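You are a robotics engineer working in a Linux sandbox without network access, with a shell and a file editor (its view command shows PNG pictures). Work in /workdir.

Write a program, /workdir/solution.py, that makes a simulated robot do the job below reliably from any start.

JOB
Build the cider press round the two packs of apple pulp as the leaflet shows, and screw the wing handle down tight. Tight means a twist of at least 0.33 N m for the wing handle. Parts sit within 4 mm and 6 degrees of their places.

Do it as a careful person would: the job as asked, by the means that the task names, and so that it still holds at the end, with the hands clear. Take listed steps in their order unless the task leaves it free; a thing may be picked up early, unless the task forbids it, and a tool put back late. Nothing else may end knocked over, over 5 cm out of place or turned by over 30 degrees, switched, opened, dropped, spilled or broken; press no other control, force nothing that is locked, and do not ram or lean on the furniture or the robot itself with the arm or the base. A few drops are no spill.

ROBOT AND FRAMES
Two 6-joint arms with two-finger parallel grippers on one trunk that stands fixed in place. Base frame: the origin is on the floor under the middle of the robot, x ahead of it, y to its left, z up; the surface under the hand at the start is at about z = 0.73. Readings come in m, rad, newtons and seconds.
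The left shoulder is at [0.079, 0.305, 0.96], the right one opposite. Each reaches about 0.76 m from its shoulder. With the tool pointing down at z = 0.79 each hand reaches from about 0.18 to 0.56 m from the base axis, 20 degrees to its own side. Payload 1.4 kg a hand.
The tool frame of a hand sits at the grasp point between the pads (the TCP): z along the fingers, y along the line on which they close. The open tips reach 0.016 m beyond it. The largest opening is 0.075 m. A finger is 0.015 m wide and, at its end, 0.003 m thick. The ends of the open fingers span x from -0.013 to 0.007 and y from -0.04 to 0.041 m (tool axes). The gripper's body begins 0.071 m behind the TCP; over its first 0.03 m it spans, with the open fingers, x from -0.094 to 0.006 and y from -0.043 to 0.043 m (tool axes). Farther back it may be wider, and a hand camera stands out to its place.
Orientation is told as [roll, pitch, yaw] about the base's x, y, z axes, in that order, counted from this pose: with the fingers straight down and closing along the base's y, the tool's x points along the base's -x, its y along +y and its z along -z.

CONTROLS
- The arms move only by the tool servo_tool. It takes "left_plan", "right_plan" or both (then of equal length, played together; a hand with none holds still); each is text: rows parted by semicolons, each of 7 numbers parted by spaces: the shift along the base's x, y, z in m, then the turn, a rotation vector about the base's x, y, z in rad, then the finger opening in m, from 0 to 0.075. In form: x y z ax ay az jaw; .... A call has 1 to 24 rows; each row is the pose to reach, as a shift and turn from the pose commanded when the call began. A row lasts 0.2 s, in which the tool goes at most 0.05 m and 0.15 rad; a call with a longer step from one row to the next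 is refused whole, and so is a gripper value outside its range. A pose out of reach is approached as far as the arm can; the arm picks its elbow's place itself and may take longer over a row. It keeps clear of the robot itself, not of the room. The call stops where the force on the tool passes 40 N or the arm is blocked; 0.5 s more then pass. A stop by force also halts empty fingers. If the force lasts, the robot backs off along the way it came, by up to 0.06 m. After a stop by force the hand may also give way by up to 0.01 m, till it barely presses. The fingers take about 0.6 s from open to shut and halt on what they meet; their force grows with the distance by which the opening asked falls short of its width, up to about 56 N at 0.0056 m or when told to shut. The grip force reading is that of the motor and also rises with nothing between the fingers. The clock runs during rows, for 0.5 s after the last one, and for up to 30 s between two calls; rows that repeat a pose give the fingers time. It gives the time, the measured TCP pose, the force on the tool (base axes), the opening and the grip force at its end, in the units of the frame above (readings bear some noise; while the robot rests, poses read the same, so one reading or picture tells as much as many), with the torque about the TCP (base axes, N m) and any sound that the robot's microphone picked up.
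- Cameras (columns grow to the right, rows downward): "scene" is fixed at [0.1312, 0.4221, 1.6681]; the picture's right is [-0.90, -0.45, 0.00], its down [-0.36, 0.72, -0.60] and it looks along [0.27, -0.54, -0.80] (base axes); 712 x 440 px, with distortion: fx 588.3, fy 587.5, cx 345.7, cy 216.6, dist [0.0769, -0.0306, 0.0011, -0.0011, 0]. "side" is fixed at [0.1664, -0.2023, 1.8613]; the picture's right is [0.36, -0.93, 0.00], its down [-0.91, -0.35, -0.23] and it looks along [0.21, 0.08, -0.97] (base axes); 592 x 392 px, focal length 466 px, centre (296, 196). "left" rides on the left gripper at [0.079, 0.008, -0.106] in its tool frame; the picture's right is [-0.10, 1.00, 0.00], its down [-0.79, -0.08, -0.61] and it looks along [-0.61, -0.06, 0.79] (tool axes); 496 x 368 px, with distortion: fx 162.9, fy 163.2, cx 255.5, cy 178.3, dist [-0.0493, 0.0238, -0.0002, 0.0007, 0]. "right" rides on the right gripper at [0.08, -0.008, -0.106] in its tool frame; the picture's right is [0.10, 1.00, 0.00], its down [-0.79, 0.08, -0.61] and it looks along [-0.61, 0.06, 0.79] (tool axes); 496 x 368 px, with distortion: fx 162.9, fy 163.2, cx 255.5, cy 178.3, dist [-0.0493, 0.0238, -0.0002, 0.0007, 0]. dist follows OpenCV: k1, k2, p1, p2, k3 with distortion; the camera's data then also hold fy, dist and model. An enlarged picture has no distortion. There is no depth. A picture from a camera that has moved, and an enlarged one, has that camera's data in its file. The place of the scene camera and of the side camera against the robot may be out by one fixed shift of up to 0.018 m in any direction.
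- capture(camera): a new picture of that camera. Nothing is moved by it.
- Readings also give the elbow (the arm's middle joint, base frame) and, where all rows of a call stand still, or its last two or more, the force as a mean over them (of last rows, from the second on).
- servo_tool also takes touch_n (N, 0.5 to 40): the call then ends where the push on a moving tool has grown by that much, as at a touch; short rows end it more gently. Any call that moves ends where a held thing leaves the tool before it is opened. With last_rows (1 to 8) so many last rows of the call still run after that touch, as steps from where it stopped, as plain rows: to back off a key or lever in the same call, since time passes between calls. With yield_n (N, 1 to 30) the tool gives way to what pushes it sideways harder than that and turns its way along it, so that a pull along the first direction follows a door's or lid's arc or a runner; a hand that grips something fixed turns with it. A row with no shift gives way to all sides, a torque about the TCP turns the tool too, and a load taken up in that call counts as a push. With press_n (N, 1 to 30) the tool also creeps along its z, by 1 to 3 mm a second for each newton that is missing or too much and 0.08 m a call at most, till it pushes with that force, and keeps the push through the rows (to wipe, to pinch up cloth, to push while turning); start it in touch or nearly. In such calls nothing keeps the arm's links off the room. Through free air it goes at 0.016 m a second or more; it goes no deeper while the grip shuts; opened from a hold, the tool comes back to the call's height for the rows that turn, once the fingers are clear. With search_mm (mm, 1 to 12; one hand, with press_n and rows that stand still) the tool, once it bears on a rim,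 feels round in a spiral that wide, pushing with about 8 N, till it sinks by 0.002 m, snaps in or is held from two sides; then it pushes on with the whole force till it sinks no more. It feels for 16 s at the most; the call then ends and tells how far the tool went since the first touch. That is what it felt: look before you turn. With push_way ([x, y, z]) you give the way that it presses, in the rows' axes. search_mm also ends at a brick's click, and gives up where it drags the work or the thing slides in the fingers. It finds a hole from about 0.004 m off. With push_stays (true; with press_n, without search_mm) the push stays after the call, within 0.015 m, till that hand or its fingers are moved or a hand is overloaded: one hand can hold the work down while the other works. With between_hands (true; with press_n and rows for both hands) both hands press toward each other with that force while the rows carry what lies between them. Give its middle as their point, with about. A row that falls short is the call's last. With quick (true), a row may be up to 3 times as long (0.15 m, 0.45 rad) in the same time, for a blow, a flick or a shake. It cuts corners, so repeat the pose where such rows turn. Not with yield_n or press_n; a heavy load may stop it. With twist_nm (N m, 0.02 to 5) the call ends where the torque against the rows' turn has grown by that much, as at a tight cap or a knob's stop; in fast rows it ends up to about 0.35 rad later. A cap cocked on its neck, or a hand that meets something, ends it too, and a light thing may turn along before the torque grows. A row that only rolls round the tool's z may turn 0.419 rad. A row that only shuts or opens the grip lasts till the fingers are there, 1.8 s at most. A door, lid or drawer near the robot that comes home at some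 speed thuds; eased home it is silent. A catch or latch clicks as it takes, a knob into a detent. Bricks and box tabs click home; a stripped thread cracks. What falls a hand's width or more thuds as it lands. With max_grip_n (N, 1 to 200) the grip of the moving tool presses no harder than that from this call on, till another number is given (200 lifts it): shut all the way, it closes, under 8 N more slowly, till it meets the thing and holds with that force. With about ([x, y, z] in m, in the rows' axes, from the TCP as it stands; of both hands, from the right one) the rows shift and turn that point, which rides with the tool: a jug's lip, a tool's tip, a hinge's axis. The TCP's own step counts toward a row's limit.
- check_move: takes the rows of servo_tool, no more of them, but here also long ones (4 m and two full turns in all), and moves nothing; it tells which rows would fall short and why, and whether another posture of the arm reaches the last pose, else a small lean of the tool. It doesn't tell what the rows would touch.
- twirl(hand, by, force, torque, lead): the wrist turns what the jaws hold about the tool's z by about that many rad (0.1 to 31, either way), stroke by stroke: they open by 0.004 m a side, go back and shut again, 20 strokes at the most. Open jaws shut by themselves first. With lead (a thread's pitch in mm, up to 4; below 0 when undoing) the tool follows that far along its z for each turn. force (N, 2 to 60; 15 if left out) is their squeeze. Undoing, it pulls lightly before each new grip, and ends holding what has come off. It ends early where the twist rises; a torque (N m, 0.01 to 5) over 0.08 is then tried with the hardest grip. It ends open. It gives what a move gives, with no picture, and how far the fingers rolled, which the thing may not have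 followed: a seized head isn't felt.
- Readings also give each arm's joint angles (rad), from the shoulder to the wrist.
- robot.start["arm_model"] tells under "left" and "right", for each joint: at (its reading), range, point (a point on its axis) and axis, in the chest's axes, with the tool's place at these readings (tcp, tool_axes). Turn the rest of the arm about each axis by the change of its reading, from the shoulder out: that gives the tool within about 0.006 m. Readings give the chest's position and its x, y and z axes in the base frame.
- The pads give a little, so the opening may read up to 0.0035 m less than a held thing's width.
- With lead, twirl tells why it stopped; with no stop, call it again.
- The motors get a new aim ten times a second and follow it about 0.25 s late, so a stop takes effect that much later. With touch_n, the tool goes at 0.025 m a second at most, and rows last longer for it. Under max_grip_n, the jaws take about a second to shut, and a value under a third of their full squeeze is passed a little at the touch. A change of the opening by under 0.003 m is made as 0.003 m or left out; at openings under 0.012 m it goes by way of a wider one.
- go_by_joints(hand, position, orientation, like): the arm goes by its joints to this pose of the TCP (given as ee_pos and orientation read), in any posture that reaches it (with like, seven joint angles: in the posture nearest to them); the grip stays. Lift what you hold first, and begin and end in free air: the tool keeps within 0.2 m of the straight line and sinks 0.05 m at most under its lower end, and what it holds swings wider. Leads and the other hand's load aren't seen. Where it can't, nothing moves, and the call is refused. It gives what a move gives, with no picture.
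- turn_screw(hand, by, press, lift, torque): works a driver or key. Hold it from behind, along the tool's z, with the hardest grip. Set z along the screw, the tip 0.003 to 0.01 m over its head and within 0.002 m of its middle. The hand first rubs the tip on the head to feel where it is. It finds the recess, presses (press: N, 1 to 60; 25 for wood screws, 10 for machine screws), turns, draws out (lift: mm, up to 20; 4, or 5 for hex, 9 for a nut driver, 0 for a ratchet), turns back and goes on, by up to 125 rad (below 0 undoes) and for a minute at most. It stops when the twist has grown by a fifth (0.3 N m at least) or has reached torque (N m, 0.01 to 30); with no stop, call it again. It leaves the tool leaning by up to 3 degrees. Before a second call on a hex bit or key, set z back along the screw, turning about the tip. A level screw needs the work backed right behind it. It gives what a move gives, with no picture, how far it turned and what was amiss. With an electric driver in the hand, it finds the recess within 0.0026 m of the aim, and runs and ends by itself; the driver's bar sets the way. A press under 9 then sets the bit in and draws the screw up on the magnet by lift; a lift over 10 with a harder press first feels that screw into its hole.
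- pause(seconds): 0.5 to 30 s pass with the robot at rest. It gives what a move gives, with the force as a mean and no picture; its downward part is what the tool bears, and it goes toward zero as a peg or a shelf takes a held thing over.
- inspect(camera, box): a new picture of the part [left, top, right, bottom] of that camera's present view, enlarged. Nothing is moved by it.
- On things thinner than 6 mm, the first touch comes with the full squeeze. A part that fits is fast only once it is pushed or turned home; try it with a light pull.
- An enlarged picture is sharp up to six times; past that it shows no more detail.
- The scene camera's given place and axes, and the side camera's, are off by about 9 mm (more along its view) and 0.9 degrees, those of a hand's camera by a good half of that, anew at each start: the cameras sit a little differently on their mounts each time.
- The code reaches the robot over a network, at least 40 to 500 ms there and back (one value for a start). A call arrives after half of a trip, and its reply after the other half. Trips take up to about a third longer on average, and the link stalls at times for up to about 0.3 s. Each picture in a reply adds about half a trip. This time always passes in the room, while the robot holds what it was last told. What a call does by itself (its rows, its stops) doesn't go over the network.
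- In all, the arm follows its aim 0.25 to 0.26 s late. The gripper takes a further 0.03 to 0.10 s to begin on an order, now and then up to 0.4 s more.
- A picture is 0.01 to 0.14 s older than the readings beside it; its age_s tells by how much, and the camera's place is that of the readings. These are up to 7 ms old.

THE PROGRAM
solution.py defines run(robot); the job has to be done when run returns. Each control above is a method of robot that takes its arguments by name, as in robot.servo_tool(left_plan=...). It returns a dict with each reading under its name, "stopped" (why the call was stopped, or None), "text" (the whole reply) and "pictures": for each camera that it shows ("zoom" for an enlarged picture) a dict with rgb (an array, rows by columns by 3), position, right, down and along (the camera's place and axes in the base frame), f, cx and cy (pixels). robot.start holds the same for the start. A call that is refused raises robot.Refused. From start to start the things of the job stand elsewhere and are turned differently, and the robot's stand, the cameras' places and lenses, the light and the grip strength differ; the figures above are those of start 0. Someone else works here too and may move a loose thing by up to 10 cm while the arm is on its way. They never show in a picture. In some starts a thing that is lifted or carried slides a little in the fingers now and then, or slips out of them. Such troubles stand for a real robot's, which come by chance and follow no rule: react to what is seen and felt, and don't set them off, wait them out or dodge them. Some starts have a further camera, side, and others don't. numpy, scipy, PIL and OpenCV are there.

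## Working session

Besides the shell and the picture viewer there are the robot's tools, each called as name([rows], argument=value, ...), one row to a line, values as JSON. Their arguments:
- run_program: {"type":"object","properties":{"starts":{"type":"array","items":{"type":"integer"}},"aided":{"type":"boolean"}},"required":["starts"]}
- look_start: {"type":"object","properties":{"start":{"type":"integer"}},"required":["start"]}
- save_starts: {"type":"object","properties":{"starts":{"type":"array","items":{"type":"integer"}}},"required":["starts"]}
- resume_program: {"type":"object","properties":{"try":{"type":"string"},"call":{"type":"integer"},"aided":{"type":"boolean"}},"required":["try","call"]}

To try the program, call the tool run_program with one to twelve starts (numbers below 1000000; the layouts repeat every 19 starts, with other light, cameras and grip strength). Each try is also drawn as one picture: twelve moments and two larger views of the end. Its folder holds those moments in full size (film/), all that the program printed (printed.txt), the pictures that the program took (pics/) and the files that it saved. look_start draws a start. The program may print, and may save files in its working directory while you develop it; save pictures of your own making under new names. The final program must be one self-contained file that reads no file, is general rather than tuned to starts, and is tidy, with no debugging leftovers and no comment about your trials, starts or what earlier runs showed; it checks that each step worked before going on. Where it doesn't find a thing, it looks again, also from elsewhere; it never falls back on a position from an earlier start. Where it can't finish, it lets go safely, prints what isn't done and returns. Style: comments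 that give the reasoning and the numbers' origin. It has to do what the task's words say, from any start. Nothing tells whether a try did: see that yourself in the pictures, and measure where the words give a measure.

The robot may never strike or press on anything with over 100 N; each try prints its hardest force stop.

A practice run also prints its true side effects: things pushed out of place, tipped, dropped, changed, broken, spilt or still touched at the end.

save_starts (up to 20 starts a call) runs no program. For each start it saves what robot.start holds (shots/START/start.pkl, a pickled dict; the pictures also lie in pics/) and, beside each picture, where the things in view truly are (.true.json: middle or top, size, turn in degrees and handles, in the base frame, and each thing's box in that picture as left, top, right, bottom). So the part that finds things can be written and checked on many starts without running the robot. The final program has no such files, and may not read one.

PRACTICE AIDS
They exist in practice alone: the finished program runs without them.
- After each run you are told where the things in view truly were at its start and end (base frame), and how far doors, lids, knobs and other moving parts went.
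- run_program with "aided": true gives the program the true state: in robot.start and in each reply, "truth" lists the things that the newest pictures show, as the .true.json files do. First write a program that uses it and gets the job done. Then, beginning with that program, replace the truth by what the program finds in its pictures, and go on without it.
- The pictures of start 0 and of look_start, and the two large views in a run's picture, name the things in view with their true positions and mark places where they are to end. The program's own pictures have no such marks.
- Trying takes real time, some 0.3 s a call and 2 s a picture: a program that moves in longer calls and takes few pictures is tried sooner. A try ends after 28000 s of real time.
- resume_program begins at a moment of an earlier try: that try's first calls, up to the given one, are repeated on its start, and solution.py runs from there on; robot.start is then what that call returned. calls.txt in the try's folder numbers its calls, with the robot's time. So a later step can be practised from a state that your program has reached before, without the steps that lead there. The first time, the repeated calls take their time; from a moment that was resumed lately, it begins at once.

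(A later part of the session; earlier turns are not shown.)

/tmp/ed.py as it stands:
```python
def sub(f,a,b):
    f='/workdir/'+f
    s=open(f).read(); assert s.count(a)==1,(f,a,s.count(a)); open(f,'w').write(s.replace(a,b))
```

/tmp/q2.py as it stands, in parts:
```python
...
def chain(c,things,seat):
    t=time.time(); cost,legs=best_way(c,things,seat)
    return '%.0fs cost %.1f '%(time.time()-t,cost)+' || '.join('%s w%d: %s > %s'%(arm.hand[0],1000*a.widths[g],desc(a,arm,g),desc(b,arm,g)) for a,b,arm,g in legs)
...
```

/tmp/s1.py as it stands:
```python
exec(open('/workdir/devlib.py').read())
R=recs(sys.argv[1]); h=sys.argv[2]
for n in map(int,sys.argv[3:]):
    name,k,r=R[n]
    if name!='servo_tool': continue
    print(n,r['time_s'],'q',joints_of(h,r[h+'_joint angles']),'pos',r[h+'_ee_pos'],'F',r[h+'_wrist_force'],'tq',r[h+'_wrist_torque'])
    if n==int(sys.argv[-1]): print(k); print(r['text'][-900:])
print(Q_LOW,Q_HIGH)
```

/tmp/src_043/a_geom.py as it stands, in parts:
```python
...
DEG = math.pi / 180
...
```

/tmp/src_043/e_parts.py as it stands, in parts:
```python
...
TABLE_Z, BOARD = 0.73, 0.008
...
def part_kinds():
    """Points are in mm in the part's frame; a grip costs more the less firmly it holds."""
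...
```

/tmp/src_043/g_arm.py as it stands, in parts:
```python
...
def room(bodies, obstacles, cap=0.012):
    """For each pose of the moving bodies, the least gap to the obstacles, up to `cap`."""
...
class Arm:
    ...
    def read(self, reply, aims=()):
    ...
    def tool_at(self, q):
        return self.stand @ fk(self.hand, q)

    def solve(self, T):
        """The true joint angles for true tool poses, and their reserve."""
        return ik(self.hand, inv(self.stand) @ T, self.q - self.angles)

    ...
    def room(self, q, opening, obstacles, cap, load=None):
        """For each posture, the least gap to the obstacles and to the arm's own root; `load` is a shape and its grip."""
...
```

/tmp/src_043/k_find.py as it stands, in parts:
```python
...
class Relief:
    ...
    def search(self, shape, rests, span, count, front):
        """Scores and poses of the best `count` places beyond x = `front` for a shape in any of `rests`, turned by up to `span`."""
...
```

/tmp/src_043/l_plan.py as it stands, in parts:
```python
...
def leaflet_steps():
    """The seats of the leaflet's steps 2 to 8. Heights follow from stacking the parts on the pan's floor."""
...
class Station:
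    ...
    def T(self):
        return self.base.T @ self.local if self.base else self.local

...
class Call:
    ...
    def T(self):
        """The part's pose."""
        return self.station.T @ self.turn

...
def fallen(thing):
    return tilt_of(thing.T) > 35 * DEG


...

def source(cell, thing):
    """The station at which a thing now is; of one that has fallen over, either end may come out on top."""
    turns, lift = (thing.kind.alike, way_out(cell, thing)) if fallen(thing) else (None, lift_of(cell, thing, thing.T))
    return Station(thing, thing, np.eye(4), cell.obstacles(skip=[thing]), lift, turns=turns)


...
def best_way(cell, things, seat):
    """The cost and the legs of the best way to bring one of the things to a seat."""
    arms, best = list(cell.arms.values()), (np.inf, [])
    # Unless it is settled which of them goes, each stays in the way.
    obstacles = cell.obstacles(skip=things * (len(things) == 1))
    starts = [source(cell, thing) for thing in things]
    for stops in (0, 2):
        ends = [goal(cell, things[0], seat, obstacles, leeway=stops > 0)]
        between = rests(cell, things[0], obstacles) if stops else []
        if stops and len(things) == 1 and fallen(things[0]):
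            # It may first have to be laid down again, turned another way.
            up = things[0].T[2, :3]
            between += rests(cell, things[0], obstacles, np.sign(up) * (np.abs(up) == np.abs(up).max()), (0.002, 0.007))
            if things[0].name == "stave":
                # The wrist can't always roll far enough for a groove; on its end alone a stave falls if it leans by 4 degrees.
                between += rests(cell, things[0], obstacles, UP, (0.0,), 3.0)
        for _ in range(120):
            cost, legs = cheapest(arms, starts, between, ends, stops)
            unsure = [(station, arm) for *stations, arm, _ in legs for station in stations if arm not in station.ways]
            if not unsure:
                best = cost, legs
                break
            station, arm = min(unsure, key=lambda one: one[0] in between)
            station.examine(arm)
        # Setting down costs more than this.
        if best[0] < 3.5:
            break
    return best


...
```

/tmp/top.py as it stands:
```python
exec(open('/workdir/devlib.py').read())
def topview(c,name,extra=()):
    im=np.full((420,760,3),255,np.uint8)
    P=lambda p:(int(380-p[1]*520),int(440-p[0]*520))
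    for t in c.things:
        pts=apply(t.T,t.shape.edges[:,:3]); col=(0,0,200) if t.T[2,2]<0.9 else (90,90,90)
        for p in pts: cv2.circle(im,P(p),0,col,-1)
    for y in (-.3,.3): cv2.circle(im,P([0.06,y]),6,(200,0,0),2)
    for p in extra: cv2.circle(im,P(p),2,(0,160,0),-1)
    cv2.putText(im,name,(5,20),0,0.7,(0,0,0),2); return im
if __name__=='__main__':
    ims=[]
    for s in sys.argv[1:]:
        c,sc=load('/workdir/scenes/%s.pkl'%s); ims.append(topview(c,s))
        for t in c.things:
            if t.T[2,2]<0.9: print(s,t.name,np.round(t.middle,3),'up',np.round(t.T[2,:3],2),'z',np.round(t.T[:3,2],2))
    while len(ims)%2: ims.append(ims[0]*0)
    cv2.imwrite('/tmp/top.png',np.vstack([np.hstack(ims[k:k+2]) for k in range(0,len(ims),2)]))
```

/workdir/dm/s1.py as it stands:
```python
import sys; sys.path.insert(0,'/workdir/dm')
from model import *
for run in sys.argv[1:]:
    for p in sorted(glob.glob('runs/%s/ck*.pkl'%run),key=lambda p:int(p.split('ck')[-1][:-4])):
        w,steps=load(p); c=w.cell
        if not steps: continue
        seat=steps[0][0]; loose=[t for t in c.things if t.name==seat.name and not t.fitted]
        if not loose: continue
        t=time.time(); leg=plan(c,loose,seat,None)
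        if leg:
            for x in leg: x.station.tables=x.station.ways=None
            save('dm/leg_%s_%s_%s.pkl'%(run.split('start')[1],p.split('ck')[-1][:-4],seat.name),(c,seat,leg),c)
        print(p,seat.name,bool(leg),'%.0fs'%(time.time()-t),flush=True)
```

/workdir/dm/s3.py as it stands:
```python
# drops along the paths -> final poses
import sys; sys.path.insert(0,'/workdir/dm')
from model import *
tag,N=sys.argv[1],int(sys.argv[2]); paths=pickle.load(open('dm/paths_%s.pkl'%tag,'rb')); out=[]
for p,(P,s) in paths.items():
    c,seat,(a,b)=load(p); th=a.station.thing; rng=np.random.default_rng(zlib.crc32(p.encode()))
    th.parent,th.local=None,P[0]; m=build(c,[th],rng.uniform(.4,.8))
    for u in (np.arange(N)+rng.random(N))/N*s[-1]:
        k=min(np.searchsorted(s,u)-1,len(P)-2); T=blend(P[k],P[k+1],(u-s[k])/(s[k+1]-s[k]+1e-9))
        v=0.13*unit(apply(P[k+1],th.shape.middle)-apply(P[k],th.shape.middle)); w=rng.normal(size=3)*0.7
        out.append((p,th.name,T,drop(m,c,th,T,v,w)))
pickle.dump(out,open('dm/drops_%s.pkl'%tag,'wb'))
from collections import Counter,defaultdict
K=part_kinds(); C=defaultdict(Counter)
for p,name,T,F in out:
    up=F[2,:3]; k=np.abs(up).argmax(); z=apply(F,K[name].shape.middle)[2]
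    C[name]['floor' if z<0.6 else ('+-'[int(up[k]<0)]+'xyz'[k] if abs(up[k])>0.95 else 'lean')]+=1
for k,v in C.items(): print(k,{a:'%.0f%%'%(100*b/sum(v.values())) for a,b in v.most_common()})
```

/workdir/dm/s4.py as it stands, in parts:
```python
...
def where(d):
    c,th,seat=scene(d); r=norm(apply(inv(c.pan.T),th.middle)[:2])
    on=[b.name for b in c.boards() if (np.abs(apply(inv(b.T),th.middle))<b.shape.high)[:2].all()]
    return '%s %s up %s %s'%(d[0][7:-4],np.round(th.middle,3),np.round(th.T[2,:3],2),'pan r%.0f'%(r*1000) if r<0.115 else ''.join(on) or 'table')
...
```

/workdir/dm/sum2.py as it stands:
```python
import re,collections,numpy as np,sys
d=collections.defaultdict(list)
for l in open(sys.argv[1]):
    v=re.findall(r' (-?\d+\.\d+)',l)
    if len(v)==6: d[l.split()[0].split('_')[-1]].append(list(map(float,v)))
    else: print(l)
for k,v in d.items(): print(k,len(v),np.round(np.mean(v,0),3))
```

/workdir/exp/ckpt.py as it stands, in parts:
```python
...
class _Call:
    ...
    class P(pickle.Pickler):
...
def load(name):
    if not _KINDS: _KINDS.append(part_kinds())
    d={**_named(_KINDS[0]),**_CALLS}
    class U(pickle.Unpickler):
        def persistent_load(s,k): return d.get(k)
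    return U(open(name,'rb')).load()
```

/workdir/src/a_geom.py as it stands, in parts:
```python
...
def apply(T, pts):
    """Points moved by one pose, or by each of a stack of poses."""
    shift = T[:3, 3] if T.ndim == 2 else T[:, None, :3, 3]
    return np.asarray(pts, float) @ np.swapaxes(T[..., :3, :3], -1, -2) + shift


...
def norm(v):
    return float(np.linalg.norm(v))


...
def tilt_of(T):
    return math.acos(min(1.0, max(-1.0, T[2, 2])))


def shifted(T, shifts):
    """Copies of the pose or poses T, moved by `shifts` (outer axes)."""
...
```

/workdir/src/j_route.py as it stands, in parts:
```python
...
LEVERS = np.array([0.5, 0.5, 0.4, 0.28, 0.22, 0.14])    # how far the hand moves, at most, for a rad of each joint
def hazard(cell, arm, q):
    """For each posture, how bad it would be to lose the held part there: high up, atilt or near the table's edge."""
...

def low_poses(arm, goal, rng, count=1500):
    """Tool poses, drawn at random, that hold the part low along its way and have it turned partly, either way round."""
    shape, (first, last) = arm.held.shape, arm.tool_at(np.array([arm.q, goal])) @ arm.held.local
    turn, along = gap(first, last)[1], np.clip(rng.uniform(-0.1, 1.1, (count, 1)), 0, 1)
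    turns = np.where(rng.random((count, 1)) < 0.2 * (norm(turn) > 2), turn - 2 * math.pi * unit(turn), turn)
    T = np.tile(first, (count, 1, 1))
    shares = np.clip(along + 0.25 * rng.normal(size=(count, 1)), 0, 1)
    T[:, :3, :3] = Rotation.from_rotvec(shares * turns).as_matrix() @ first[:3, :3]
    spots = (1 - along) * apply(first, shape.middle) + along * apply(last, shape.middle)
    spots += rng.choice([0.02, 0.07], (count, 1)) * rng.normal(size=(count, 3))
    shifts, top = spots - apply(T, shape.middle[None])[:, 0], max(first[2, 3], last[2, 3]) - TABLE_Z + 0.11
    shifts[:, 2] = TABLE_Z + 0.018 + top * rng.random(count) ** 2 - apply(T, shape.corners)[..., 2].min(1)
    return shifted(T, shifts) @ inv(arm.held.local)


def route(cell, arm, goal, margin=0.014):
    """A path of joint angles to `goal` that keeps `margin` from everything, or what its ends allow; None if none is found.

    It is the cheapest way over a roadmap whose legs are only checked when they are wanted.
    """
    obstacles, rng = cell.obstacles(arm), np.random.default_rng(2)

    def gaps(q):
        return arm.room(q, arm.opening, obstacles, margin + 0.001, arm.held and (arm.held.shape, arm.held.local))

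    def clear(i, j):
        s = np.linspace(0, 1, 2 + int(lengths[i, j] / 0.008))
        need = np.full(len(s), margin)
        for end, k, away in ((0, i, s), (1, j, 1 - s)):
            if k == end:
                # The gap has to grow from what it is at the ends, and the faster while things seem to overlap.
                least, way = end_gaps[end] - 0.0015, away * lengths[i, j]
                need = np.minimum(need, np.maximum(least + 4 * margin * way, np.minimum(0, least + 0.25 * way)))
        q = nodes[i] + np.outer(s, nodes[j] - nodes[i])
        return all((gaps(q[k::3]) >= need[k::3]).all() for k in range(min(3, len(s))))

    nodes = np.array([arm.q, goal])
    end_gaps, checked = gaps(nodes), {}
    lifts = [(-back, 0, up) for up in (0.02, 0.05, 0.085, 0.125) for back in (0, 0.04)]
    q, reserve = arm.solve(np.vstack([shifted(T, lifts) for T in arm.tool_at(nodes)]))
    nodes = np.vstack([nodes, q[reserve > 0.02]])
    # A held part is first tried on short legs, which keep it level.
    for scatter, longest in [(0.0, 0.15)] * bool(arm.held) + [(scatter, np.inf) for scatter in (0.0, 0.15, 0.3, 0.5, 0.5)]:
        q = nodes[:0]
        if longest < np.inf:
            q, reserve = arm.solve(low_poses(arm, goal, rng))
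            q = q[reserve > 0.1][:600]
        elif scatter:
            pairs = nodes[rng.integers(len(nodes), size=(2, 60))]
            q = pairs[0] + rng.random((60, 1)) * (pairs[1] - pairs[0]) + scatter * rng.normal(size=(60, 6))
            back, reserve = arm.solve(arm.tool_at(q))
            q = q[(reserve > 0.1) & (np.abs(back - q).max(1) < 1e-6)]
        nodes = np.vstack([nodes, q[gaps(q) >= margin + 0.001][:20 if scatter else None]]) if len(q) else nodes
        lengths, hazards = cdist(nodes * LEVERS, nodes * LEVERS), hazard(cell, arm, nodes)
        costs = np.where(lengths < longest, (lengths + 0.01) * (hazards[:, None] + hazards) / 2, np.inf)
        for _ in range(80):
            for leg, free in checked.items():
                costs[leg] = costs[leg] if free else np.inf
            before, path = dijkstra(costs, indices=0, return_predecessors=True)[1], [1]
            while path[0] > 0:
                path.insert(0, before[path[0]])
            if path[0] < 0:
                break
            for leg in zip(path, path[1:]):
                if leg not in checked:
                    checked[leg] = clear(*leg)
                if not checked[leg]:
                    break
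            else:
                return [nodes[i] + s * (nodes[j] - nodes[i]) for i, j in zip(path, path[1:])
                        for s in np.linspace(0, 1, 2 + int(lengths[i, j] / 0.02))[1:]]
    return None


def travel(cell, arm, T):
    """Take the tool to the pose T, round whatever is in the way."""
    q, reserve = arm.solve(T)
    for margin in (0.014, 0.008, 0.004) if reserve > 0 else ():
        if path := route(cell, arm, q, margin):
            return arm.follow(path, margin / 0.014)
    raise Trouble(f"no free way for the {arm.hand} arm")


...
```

View /tmp/top.png

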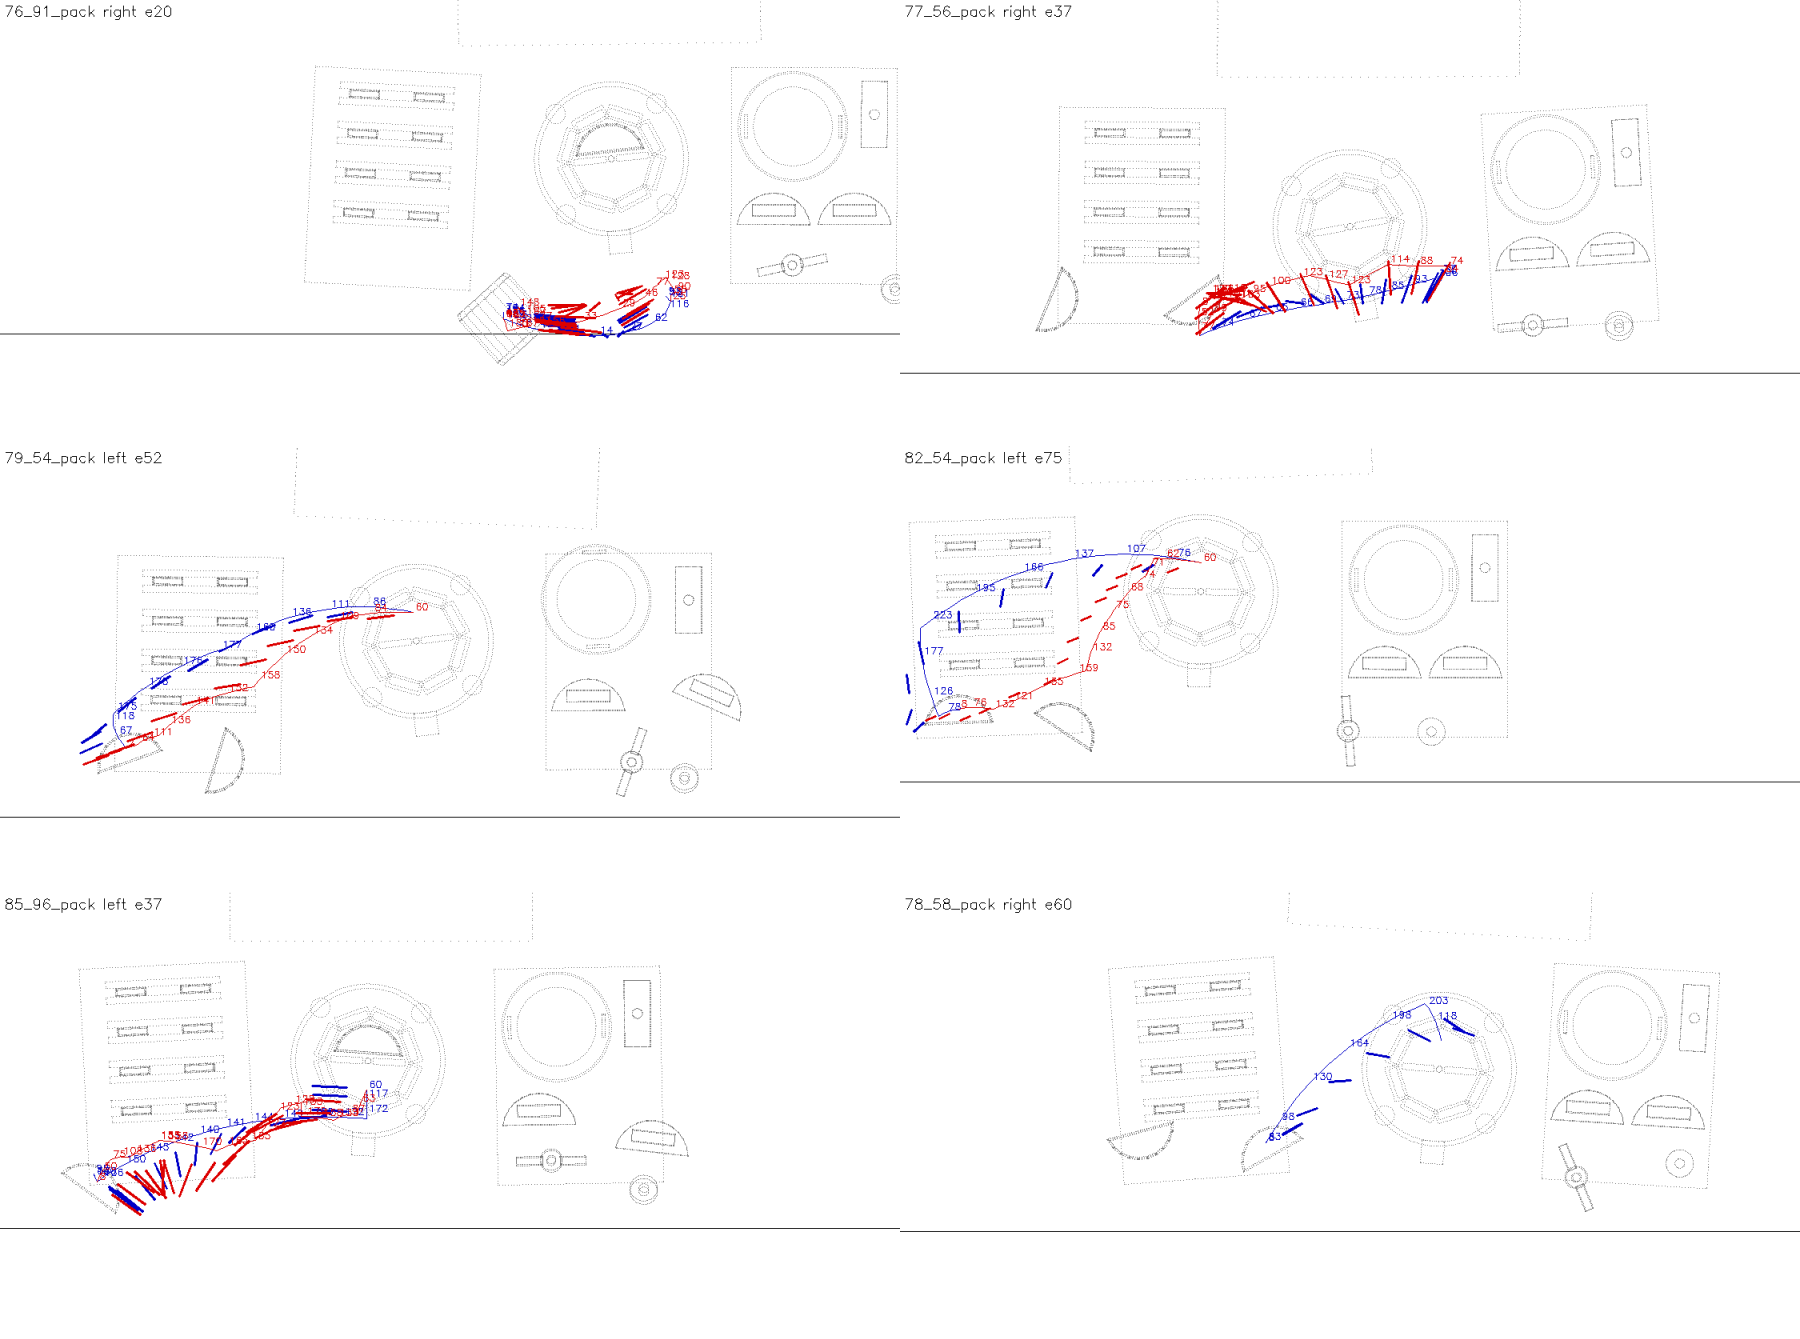

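```bash
cd /workdir && cat > dm/sum4.py <<'EOF'
import sys,re,collections,numpy as np
L=[l for f in sys.argv[1:] for l in open(f) if '|' in l]
C=collections.defaultdict(lambda:collections.defaultdict(lambda:[0,0]))
for l in L:
    name=l.split()[1].split('_')[-1]; up=np.array(re.search(r'up \[(.*?)\]',l).group(1).split(),float); k=np.abs(up).argmax()
    att=('+-'[int(up[k]<0)]+'xyz'[k]) if abs(up[k])>0.8 else 'lean'
    if name=='stave': att=att.lstrip('+-')
    key='floor' if 'FLOOR' in l else att+(' pan' if ' pan ' in l else '')
    C[name][key][0]+='FAIL' in l or 'FLOOR' in l; C[name][key][1]+=1
for n,d in C.items():
    a,b=np.sum(list(d.values()),0); print('%s fails %d/%d = %.0f%%:'%(n,a,b,100*a/b),', '.join('%s %d/%d'%(k,*v) for k,v in sorted(d.items(),key=lambda kv:-kv[1][1])))
EOF
python3 dm/sum4.py dm/r_old?.txt; cat dm/r_old?.txt | grep FAIL | grep -v pack | cut -c1-110 | sort -k2,2 -t_ -k3
```

```text
stave fails 22/150 = 15%: x 13/70, z 0/26, z pan 2/19, y 4/17, lean 1/10, lean pan 2/4, x pan 0/3, y pan 0/1
pack fails 66/129 = 51%: -x 27/50, +x 20/25, +z pan 0/14, floor 12/12, lean 0/10, +z 0/9, +x pan 7/7, -y 0/1, +y 0/1
hoop fails 3/36 = 8%: +z 0/15, +z pan 0/8, lean 0/4, -z 3/3, -y pan 0/2, lean pan 0/1, +x pan 0/1, +y pan 0/1, -y 0/1
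plate fails 8/50 = 16%: +z 1/36, +z pan 0/7, +x 4/4, lean 2/2, -x 1/1
block fails 4/24 = 17%: +z 2/20, +y 1/1, +z pan 0/1, lean pan 1/1, -z 0/1
collar fails 5/24 = 21%: +z 1/15, lean pan 2/3, +z pan 1/3, -z 0/1, -x pan 0/1, -z pan 1/1
wing fails 3/36 = 8%: +z 0/16, -x 0/8, +x 0/6, +z pan 1/4, -z 1/1, floor 1/1
945 85_131_stave [0.575 0.229 0.736] up [1. 0. 0.] table | FAIL 9s
628 83_159_stave [0.588 0.085 0.751] up [-0.45 -0.89  0.  ] table | FAIL 7s
1277 87_167_stave [0.586 0.033 0.787] up [0.71 0.69 0.16] pan r74 | FAIL 7s
644 83_230_stave [0.612 0.238 0.739] up [-1.   -0.   -0.06] table | FAIL 6s
302 79_235_stave [0.366 0.281 0.755] up [ 0.79 -0.62 -0.  ] rack | FAIL 7s
815 84_247_stave [ 0.63  -0.104  0.736] up [-1. -0. -0.] table | FAIL 7s
817 84_247_stave [ 0.692 -0.343  0.75 ] up [-0.59 -0.81 -0.  ] table | FAIL 10s
446 80_274_stave [0.637 0.17  0.735] up [-1.  0.  0.] table | FAIL 7s
1145 86_279_stave [ 0.643 -0.326  0.769] up [-0.81  0.25  0.53] table | FAIL 7s
827 84_287_stave [ 0.638 -0.224  0.767] up [-0.81 -0.38  0.45] table | FAIL 11s
825 84_287_stave [ 0.654 -0.065  0.742] up [0.97 0.24 0.02] table | FAIL 7s
1006 85_326_stave [0.636 0.069 0.752] up [-0.25  0.97 -0.  ] table | FAIL 8s
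1004 85_326_stave [0.638 0.113 0.736] up [ 1.  0. -0.] table | FAIL 9s
167 77_327_stave [ 0.587 -0.065  0.737] up [-1.   -0.   -0.03] table | FAIL 7s
1011 85_355_stave [0.672 0.357 0.752] up [-0.95 -0.24 -0.21] table | FAIL 5s
348 79_358_stave [0.595 0.096 0.766] up [-0.82 -0.   -0.57] table | FAIL 9s
1324 87_360_stave [0.602 0.27  0.759] up [-0.54  0.84 -0.  ] rack | FAIL 6s
838 84_370_stave [ 0.617 -0.225  0.787] up [-0.39 -0.17  0.91] pan r108 | FAIL 1s
835 84_370_stave [ 0.618 -0.119  0.763] up [-0.87  0.15  0.47] table | FAIL 12s
63 76_379_stave [ 0.608 -0.114  0.762] up [ 0.87 -0.07  0.48] table | FAIL 8s
1025 85_389_hoop [ 0.422 -0.1    0.761] up [-0.24 -0.   -0.97] board | FAIL 6s
358 79_389_stave [0.553 0.127 0.776] up [ 0.7  -0.12  0.7 ] pan r112 | FAIL 5s
1034 85_419_plate [ 0.482 -0.108  0.754] up [ 0.88  0.   -0.47] board | FAIL 15s
1338 87_428_stave [0.517 0.035 0.818] up [-0.31  0.16  0.94] pan r69 | FAIL 1s
196 77_429_hoop [ 0.486 -0.228  0.754] up [-0.   -0.06 -1.  ] board | FAIL 5s
374 79_450_plate [ 0.553 -0.112  0.749] up [ 0.74  0.   -0.67] table | FAIL 12s
1195 86_460_plate [ 0.661 -0.362  0.747] up [ 0.89 -0.   -0.46] table | FAIL 11s
386 79_485_plate [ 0.422 -0.071  0.747] up [ 0.89 -0.   -0.46] table | FAIL 7s
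397 79_515_block [ 0.483 -0.     0.898] up [0.   0.71 0.71] pan r42 | FAIL 3s
876 84_526_plate [ 0.65  -0.267  0.748] up [0. 0. 1.] table | FAIL 6s
878 84_526_plate [ 0.658 -0.22   0.747] up [ 0.89  0.   -0.46] table | FAIL 12s
877 84_526_plate [ 0.671 -0.263  0.763] up [ 0.45  0.54 -0.71] table | FAIL 18s
229 77_551_block [ 0.357 -0.229  0.755] up [ 0.  1. -0.] board | FAIL 4s
227 77_551_block [ 0.595 -0.116  0.742] up [-0. -0.  1.] table | FAIL 1s
428 79_573_wing [0.488 0.    0.887] up [ 0.42 -0.11  0.9 ] pan r43 | FAIL 3s
1215 86_599_plate [ 0.425 -0.357  0.745] up [-0.84  0.   -0.54] table | FAIL 6s
918 84_622_collar [ 0.516 -0.24   0.885] up [ 0.04 -0.8  -0.6 ] pan r35 | FAIL 4s
916 84_622_collar [ 0.517 -0.32   0.737] up [-0. -0. -1.] pan r114 | FAIL 3s
758 83_622_collar [0.481 0.107 0.873] up [ 0.01 -0.01  1.  ] pan r31 | FAIL 2s
1386 87_628_block [ 0.562 -0.17   0.749] up [-0.1  -0.17  0.98] table | FAIL 1s
535 80_631_hoop [ 0.543 -0.188  0.754] up [ 0.   -0.06 -1.  ] board | FAIL 5s
925 84_651_wing [ 0.463 -0.367  0.752] up [ 0.2  -0.13 -0.97] table | FAIL 6s
1396 87_661_collar [ 0.512 -0.142  0.737] up [0. 0. 1.] table | FAIL 1s
1078 85_713_collar [0.518 0.074 0.881] up [ 0.41 -0.63 -0.66] pan r35 | FAIL 4s
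```

```bash
cd /workdir && ls -t exp | tr '\n' ' '; echo; ls runs | tr '\n' ' ' | cut -c1-1500; echo; for r in runs/02[89]* runs/03[01]*; do echo "== $r"; head -c 700 $r/log.txt; tail -n 4 $r/log.txt | cut -c1-200; done 2>&1 | head -90
```

```text
w3.py wbase.py w2.py t10.py t9.py t4.py t3.py t2.py w1.py dev.py e6.py t1.py e9.py ckpt.py e8.py e7.py e5.py e4.py e3.py e2.py e1.py base.py 
002_start0 004_start2 005_start2 006_start18 007_start2 008_start2 009_start0 009_start11 009_start4 010_start4 011_start4 012_start0 012_start10 012_start13 012_start17 012_start4 012_start7 013_start13 013_start7 014_start22 014_start7 015_start22 015_start7 016_start0 016_start1 016_start2 016_start7 018_start3 019_start0 019_start1 019_start2 019_start4 019_start5 019_start6 019_start7 019_start8 019_start9 020_start10 020_start11 020_start12 020_start13 020_start14 020_start15 020_start16 020_start17 020_start18 021_start6 022_start1 023_start1 024_start1 024_start9 025_start9 026_start9 027_start20 027_start21 027_start24 027_start25 027_start27 027_start28 027_start29 027_start30 027_start31 027_start32 028_start20 029_start4 030_start4 031_start4 032_start0 032_start15 032_start17 032_start18 032_start4 032_start7 033_start0 034_start23 034_start33 034_start35 034_start37 034_start38 034_start41 035_start23 036_start23 037_start38 038_start33 039_start1 039_start2 039_start3 039_start5 040_start39 041_start39 042_start1 042_start12 042_start3 042_start9 043_start76 043_start77 043_start78 043_start79 043_start80 043_start81 043_start82 043_start83 043_start84 043_start85 043_start86 043_start87 

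== runs/028_start20
752   see 752 scene wing q0.56 n27 s0 [-0.  -0.1  0.1] [-0.04  0.14 -0.04] 
752 shove start wing yaw -98.6 z 197.9 q [0.56] pan [432.7  -5.1 729.6] 10.23 tilt 0.07
752 WING round right [38.32 28.  ]
752 push dir vs way 43.04
756 shove 2 angle 193.5 r 39.5 dr 0.3 dz 1.4 Fread [-1.5  2.2  1.1] Fdefl [-0.2 -2.5 -1.1] res [-0.03  0.04 -0.07  0.    0.01  0.02]
757 shove 4 angle 192.6 r 39.4 dr 0.1 dz 1.4 Fread [0.5 3.3 1.6] Fdefl [-0.2 -4.3 -1.7] res [-0.18 -0.19  0.34 -0.01  0.02  0.05]
758 shove 5 angle 189.5 r 40.2 dr 1.0 dz 1.6 Fread [-0.4  4.2  1.1] Fdefl [-0.1 -5.1 -2.1] res [ 0.04 -0.14  0.25 -0.01  0.    0.03]
759 shove 6 angle 188.4 r 40.1 dr 0.9 dz 1.4 Fread [-0.1  6.1  1.8] Fdefl [-0.5846   see 846 scene wing q0.66 n32 s0 [ 0.1 -0.1  0.1] [ 0.1  -0.05 -0.18] 
846 shove wing yaw 58.0 z 197.9 q [0.66] pan [432.   -4.6 729.6] 10.10 tilt 0.16
850   see 850 left wing q0.57 n31 s1 [0.  0.7 0.3] [-0.4   0.23  0.7 ] 
850 shove end wing yaw 58.7 z 197.9 q [0.57] pan [432.   -4.8 729.7] 10.11 tilt 0.09
== runs/029_start4
 12   see 9 scene pan q0.74 n190 s9 [ 2.   6.3 20.5] [-0.21 -0.85  7.19] 
 12   see 10 right pan q0.63 n190 s13 [-3.  27.  -6.5] [-0.35  0.59  1.91] 
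 12   see 11 left pan q0.71 n188 s6 [  9.5 -11.4   6.5] [-1.13 -1.53  1.54] 
 12   see 12 side pan q0.75 n190 s3 [ 5.1 -1.  16.7] [ 0.09 -0.55  0.46] 
 13   see 13 scene leaflet q0.68 n30 s6 [7.5 4.3 9.1] [-0.02  0.83  1.72] 
 14   see 14 side leaflet q0.76 n30 s6 [-4.5 -3.  10.5] [-0.   -0.05 -0.13] 
 18   see 18 left pan q0.76 n186 s1 [ 5.2 -0.4  2.2] [ 0.11 -0.31  0.07] 
 21   see 21 left pan q0.76 n187 s1 [-0.9  1.9 -2.1] [0.26 0.19 0.04] 
 23   see 23 left pan q0.68 n189 s1 [ 0.4  0.6 -2.3] [ 0.36 -0.05  0.07] 
 28   see 28 left pan q0.66  89 pinch shut [ 0.8 -0.9  4.9] [-0.3 -0.4 17.3] 61.9 50.6
 90 pinch up 0 [ 1.3 -0.2  7.1] [ 2.  -0.4  5.9] 58.8 47.0
 91    >> servo_tool stopped in row 5 (left hand): the held thing left the tool; the commanded pose is now the measured one ['stopped in row 5 (left hand): the held thing left the tool; the commanded 
 91 pinch the left arm was stopped: stopped in row 5 (left hand): the held thing left the tool; the commanded pose is now the measured one
== runs/030_start4
 59   see 59 left pack q0.75 n32 s0 [0.7 0.4 0.3] [0.13 0.16 0.02] 
 64 pinch tilt 0 force 15 z 47: down [-1.6 -0.1  0.3] -7.2 shut [-2.1 -0.5 -3.6] -9.6 gap 66.8 grip 4
 65    >> servo_tool stopped in row 6 (left hand): the held thing left the tool; the commanded pose is now the measured one ['stopped in row 6 (left hand): the held thing left the tool; the commanded pose is now the measured one']
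 65 pinch the left arm was stopped: stopped in row 6 (left hand): the held thing left the 
 70   see 70 left pack q0.75 n31 s0 [ 0.3 -0.2 -0.1] [-0.25  0.08 -0.03] 
 75    >> servo_tool stopped in row 1 (left hand): the force on the tool passed its limit at 41 N (the readings are from after the sto143    >> servo_tool None ['stops so far: 1, the hardest at 41 N']
143 pinch something holds the left hand back
144    >> servo_tool None ['stops so far: 1, the hardest at 41 N']
145    >> servo_tool None ['stops so far: 1, the hardest at 41 N']
== runs/031_start4
 57 push plan 1.1170273446668788 left skew -29.51 run -0.8 False [ 0.17 -0.04 -0.98] [-0.21 -0.98 -0.  ]
 62 push 0 tip err [7.8 5.3 1.1] F [-3.4  1.4  0.4]
 63 push 1 tip err [7.6 5.3 0.9] F [-1.  -0.4  3.3]
 64 push 2 tip err [7.8 5.2 0.9] F [-1.9  0.3  1.9]
 65 push 3 tip err [7.9 4.9 0.8] F [-1.   0.5  1. ]
 66 push 4 tip err [ 8.1 -0.4  2. ] F [-2.3 -0.1 -0.1]
 67 push 5 tip err [7.7 0.1 1.7] F [-0.6  1.9 -1.1]
 68 push 6 tip err [ 7.6 -1.1  1.4] F [-1.8  1.5 -0.4]
 69 push 7 tip err [6.9 0.6 0.8] F [-3.   1.2 -1. ]
 70 push 8 tip err [5.9 2.  0.5] F [-4.2  0.8 -0. ]
 71 push 9 tip err [4.2 1.5 0.5] F [-5.8  0.7 -0. ]
 72 push 10 tip err [2.2 1.5 0. ] F [-3.4  0.5  1.4]
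 76   see 76 lef107   see 107 scene pack q0.79 n14 s0 [-0.2 -0.9 -0.8] [ 0.67  0.04 -1.56] 
108   see 108 right pack q0.68 n37 s5 [-6.3 -0.9 -2.2] [-1.7   0.07 -0.6 ] 
109   see 109 left pack q0.70 n19 s0 [-0.  -0.9 -0.8] [-0.24 -0.07  0.03] 
109 push result True [-1.4  1.5  2.8] [-1.33 -0.35  1.84]
```

```bash
cd /workdir && python3 - <<'EOF'
exec(open('/tmp/ed.py').read())
s=open('src/j_route.py').read()
a=s.index('def route('); b=s.index('def travel(')
new='''def route(cell, arm, goal, margin=0.014):
    """A path of joint angles to `goal` that keeps `margin` from everything, or what its ends allow; None if none is found.

    It is the cheapest way over a roadmap whose legs are only checked when they are wanted.
    """
    obstacles, rng = cell.obstacles(arm), np.random.default_rng(2)

    def gaps(q):
        return arm.room(q, arm.opening, obstacles, margin + 0.001, arm.held and (arm.held.shape, arm.held.local))

    def clear(nodes, i, j):
        length = norm((nodes[i] - nodes[j]) * LEVERS)
        s = np.linspace(0, 1, 2 + int(length / 0.008))
        need = np.full(len(s), margin)
        for end, k, away in ((0, i, s), (1, j, 1 - s)):
            if k == end:
                # The gap has to grow from what it is at the ends, and the faster while things seem to overlap.
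                least, way = end_gaps[end] - 0.0015, away * length
                need = np.minimum(need, np.maximum(least + 4 * margin * way, np.minimum(0, least + 0.25 * way)))
        q = nodes[i] + np.outer(s, nodes[j] - nodes[i])
        return all((gaps(q[k::3]) >= need[k::3]).all() for k in range(min(3, len(s))))

    def search(nodes, checked, longest=np.inf):
        lengths, hazards = cdist(nodes * LEVERS, nodes * LEVERS), hazard(cell, arm, nodes)
        costs = np.where(lengths < longest, (lengths + 0.01) * (hazards[:, None] + hazards) / 2, np.inf)
        for _ in range(80):
            for leg, free in checked.items():
                costs[leg] = costs[leg] if free else np.inf
            before, path = dijkstra(costs, indices=0, return_predecessors=True)[1], [1]
            while path[0] > 0:
                path.insert(0, before[path[0]])
            if path[0] < 0:
                break
            legs = list(zip(path, path[1:]))
            # The tight places are at the ends.
            for leg in legs[-1:] + legs:
                if leg not in checked:
                    checked[leg] = clear(nodes, *leg)
                if not checked[leg]:
                    break
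            else:
                return [nodes[i] + s * (nodes[j] - nodes[i]) for i, j in legs
                        for s in np.linspace(0, 1, 2 + int(lengths[i, j] / 0.02))[1:]]
        return None

    nodes, checked = np.array([arm.q, goal]), {}
    end_gaps = gaps(nodes)
    lifts = [(-back, 0, up) for up in (0.02, 0.05, 0.085, 0.125) for back in (0, 0.04)]
    q, reserve = arm.solve(np.vstack([shifted(T, lifts) for T in arm.tool_at(nodes)]))
    nodes = np.vstack([nodes, q[reserve > 0.02]])
    if arm.held:
        # Short legs keep the part level.
        q, reserve = arm.solve(low_poses(arm, goal, rng))
        q = np.vstack([goal, q[reserve > 0.1][:900]])
        low = np.vstack([nodes, q[1:][gaps(q)[1:] > margin]])
        if path := search(low, {}, 0.1) or search(low, {}, 0.16):
            return path
    for scatter in (0.0, 0.15, 0.3, 0.5, 0.5):
        if scatter:
            pairs = nodes[rng.integers(len(nodes), size=(2, 60))]
            q = pairs[0] + rng.random((60, 1)) * (pairs[1] - pairs[0]) + scatter * rng.normal(size=(60, 6))
            back, reserve = arm.solve(arm.tool_at(q))
            q = q[(reserve > 0.1) & (np.abs(back - q).max(1) < 1e-6)]
            nodes = np.vstack([nodes, q[gaps(q) >= margin][:20]]) if len(q) else nodes
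        if path := search(nodes, checked):
            return path
    return None


'''
open('src/j_route.py','w').write(s[:a]+new+s[b:])
sub('src/l_plan.py','''def source(cell, thing):''','''def source(cell, thing, toll=0.0):''')
sub('src/l_plan.py','''cell.obstacles(skip=[thing]), lift, turns=turns)''','''cell.obstacles(skip=[thing]), lift, tolls=toll, turns=turns)''')
sub('src/l_plan.py','''    starts = [source(cell, thing) for thing in things]
''','''    # The nearest ones had better go first, so that the others needn't be carried over them.
    distances = np.array([norm(thing.middle - cell.pan.T[:3, 3]) for thing in things])
    starts = [source(cell, thing, toll) for thing, toll in zip(things, 6 * (distances - distances.min()))]
''')
EOF
export OMP_NUM_THREADS=1; cat > /tmp/x1.py <<'EOF'
import sys; sys.path.insert(0,'/workdir'); sys.path.insert(0,'/tmp')
from devlib import *
from q2 import chain
for s in map(int,sys.argv[1:]):
    c,sc=load('scenes/%d.pkl'%s); steps=leaflet_steps(); P=[t for t in c.things if t.name=='pack']
    if any(fallen(t) for t in P): continue
    P.sort(key=lambda t: norm(t.middle-c.pan.T[:3,3]))
    print(s,'pan',np.round(c.pan.T[:2,3],2))
    for k,t in enumerate(P):
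        for j,seat in enumerate(steps[0]): print('  ','io'[k],'far near'.split()[j],chain(c,[t],seat)[:170],flush=True)
EOF
(python3 /tmp/x1.py 1 2 3 5 6 8 9 > /tmp/x1.txt 2>&1 &); timeout 570 python3 dm/s2.py new '*pack' > dm/s2_new.txt 2>&1; cat dm/s2_new.txt; python3 dm/sum2.py dm/s2_new.txt; cat /tmp/x1.txt
```

```text
76_57_pack len 0.65 mean h 0.079 max h 0.114 end h 0.061 min x-front 0.03  9.2s
76_91_pack len 0.46 mean h 0.033 max h 0.054 end h 0.025 min x-front 0.02  0.7s
77_131_pack len 0.65 mean h 0.120 max h 0.174 end h 0.061 min x-front 0.09  0.7s
77_56_pack len 0.76 mean h 0.054 max h 0.084 end h 0.025 min x-front 0.07  1.7s
78_58_pack len 0.64 mean h 0.128 max h 0.191 end h 0.061 min x-front 0.12  6.9s
78_94_pack len 0.48 mean h 0.061 max h 0.091 end h 0.061 min x-front 0.11  0.8s
79_54_pack len 0.60 mean h 0.113 max h 0.165 end h 0.060 min x-front 0.10  0.6s
79_91_pack len 0.15 mean h 0.026 max h 0.033 end h 0.032 min x-front 0.07  0.2s
80_55_pack len 0.35 mean h 0.045 max h 0.070 end h 0.025 min x-front 0.09  0.5s
81_54_pack len 0.47 mean h 0.065 max h 0.098 end h 0.061 min x-front 0.09  1.4s
81_93_pack len 0.32 mean h 0.031 max h 0.044 end h 0.025 min x-front 0.04  0.3s
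82_54_pack len 0.57 mean h 0.090 max h 0.138 end h 0.061 min x-front 0.10  1.0s
82_89_pack len 0.76 mean h 0.086 max h 0.185 end h 0.061 min x-front 0.09  1.2s
83_56_pack len 0.48 mean h 0.064 max h 0.086 end h 0.061 min x-front 0.11  0.9s
83_90_pack len 0.42 mean h 0.055 max h 0.081 end h 0.025 min x-front 0.03  2.5s
84_59_pack len 0.82 mean h 0.130 max h 0.233 end h 0.061 min x-front 0.07  7.9s
84_98_pack len 0.37 mean h 0.054 max h 0.091 end h 0.061 min x-front 0.11  0.8s
85_56_pack len 0.43 mean h 0.064 max h 0.097 end h 0.061 min x-front 0.11  1.0s
85_96_pack len 0.84 mean h 0.133 max h 0.185 end h 0.061 min x-front 0.06  0.9s
86_58_pack len 0.78 mean h 0.109 max h 0.271 end h 0.061 min x-front 0.12  12.0s
86_92_pack len 0.65 mean h 0.085 max h 0.143 end h 0.061 min x-front 0.11  0.8s
87_58_pack len 0.66 mean h 0.080 max h 0.161 end h 0.061 min x-front 0.09  2.6s
87_97_pack len 0.58 mean h 0.048 max h 0.076 end h 0.061 min x-front 0.07  0.8s
pack 23 [0.56  0.076 0.125 0.052 0.083 2.409]
1 pan [ 0.43 -0.  ]
   i far 25s cost 4.1 r w39: [0.32 0.21] e36 az126 c0.1 > [ 0.37 -0.14] e37 az-30 c1.3 || r w37: [ 0.39 -0.15] e74 az149 c1.3 > [ 0.47 -0.02] e74 az100 c0.5
   i near 4s cost 1.4 r w37: [0.34 0.18] e36 az126 c0.2 > [ 0.41 -0.04] e37 az100 c0.2
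   o far 19s cost 3.9 l w40: [0.33 0.4 ] e68 az-21 c0.0 > [ 0.29 -0.13] e67 az-60 c1.3 || r w37: [ 0.28 -0.11] e59 az-60 c1.4 > [ 0.47 -0.02] e59 az100 c0.2
   o near 1s cost 1.9 l w34: [0.3  0.42] e60 az-44 c0.0 > [0.41 0.03] e60 az-101 c0.4
2 pan [ 0.51 -0.13]
   i far 4s cost 1.1 r w37: [0.42 0.09] e59 az120 c0.0 > [ 0.53 -0.16] e59 az85 c0.1
```

```bash
cd /workdir && export OMP_NUM_THREADS=1; sed -i "s#^pickle.dump(out,open('dm/drops_%s.pkl'%tag,'wb'))#pickle.dump(out,open('dm/drops_%s.pkl'%(sys.argv[3] if len(sys.argv)>3 else tag),'wb'))#" dm/s3.py; python3 dm/s3.py new 30 tmp; python3 - <<'EOF'
import sys; sys.path.insert(0,'/workdir/dm')
from model import *
D=pickle.load(open('dm/drops_tmp.pkl','rb')); sh=part_kinds()['pack'].shape
h=np.array([apply(d[2],sh.points)[:,2].min()-TABLE_Z for d in D]); t=np.array([tilt_of(d[2]) for d in D])/DEG; up=np.array([abs(d[3][2,2])>0.8 and d[3][2,3]>0.6 for d in D])
for a,b in zip([0,.03,.045,.06,.08,.11,.15],[.03,.045,.06,.08,.11,.15,.4]):
    m=(h>=a)&(h<b)&(t<10); print(a,b,m.sum(),'%.2f'%up[m].mean())
print('tilted',(t>=10).sum(),up[t>=10].mean())
EOF
python3 dm/top.py old,new 78_58_pack 84_59_pack 86_58_pack 77_131_pack; cat /tmp/x1.txt | tail -n +6
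```

```text
pack {'+z': '37%', '-x': '30%', 'lean': '21%', '+x': '10%', 'floor': '1%', '-z': '0%', '-y': '0%'}
0 0.03 82 0.63
0.03 0.045 89 0.60
0.045 0.06 55 0.45
0.06 0.08 144 0.56
0.08 0.11 75 0.28
0.11 0.15 64 0.22
0.15 0.4 42 0.24
tilted 139 0.14388489208633093
2 pan [ 0.51 -0.13]
   i far 4s cost 1.1 r w37: [0.42 0.09] e59 az120 c0.0 > [ 0.53 -0.16] e59 az85 c0.1
   i near 3s cost 3.2 r w38: [0.41 0.09] e82 az121 c0.3 > [ 0.48 -0.11] e82 az-94 c2.5
   o far 17s cost 3.6 l w40: [0.4  0.28] e30 az-74 c0.0 > [ 0.32 -0.22] e29 az-90 c1.3 || r w37: [ 0.33 -0.19] e59 az-90 c1.3 > [ 0.53 -0.16] e59 az85 c0.1
   o near 1s cost 1.2 l w37: [0.4  0.31] e38 az-74 c0.0 > [ 0.48 -0.1 ] e37 az-94 c0.2
```

View /tmp/top.png

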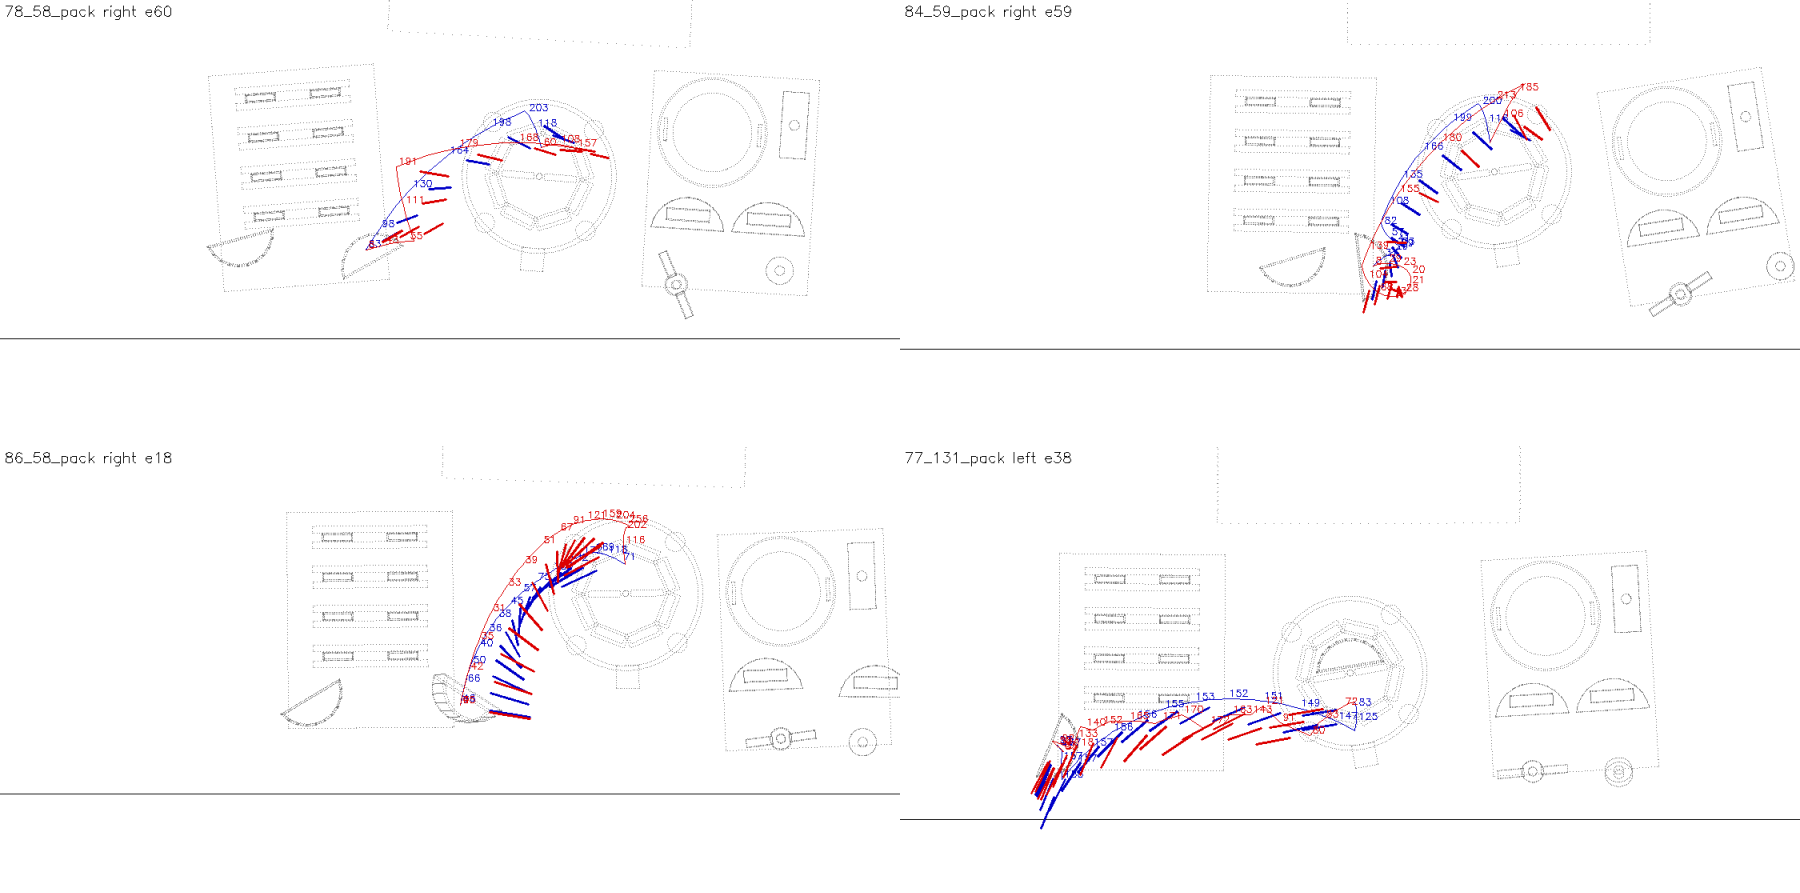

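```bash
cd /workdir && export OMP_NUM_THREADS=1; pkill -f x1.py; python3 - <<'EOF'
exec(open('/tmp/ed.py').read())
sub('src/j_route.py','rng.choice([0.02, 0.07], (count, 1))','rng.choice([0.02, 0.06, 0.12], (count, 1))')
sub('src/j_route.py','count=1500','count=4000')
sub('src/j_route.py','rng.uniform(-0.1, 1.1, (count, 1))','rng.uniform(-0.15, 1.25, (count, 1))')
sub('src/j_route.py','[:900]','[:1500]')
EOF
rm dm/leg_*; (python3 dm/s1.py 043_start{76,77,78,79,80,81} > dm/s1a.txt 2>&1 &); timeout 575 python3 dm/s1.py 043_start{82,83,84,85,86,87} > dm/s1b.txt 2>&1; ls dm/leg* | wc -l
```

```text
140
```

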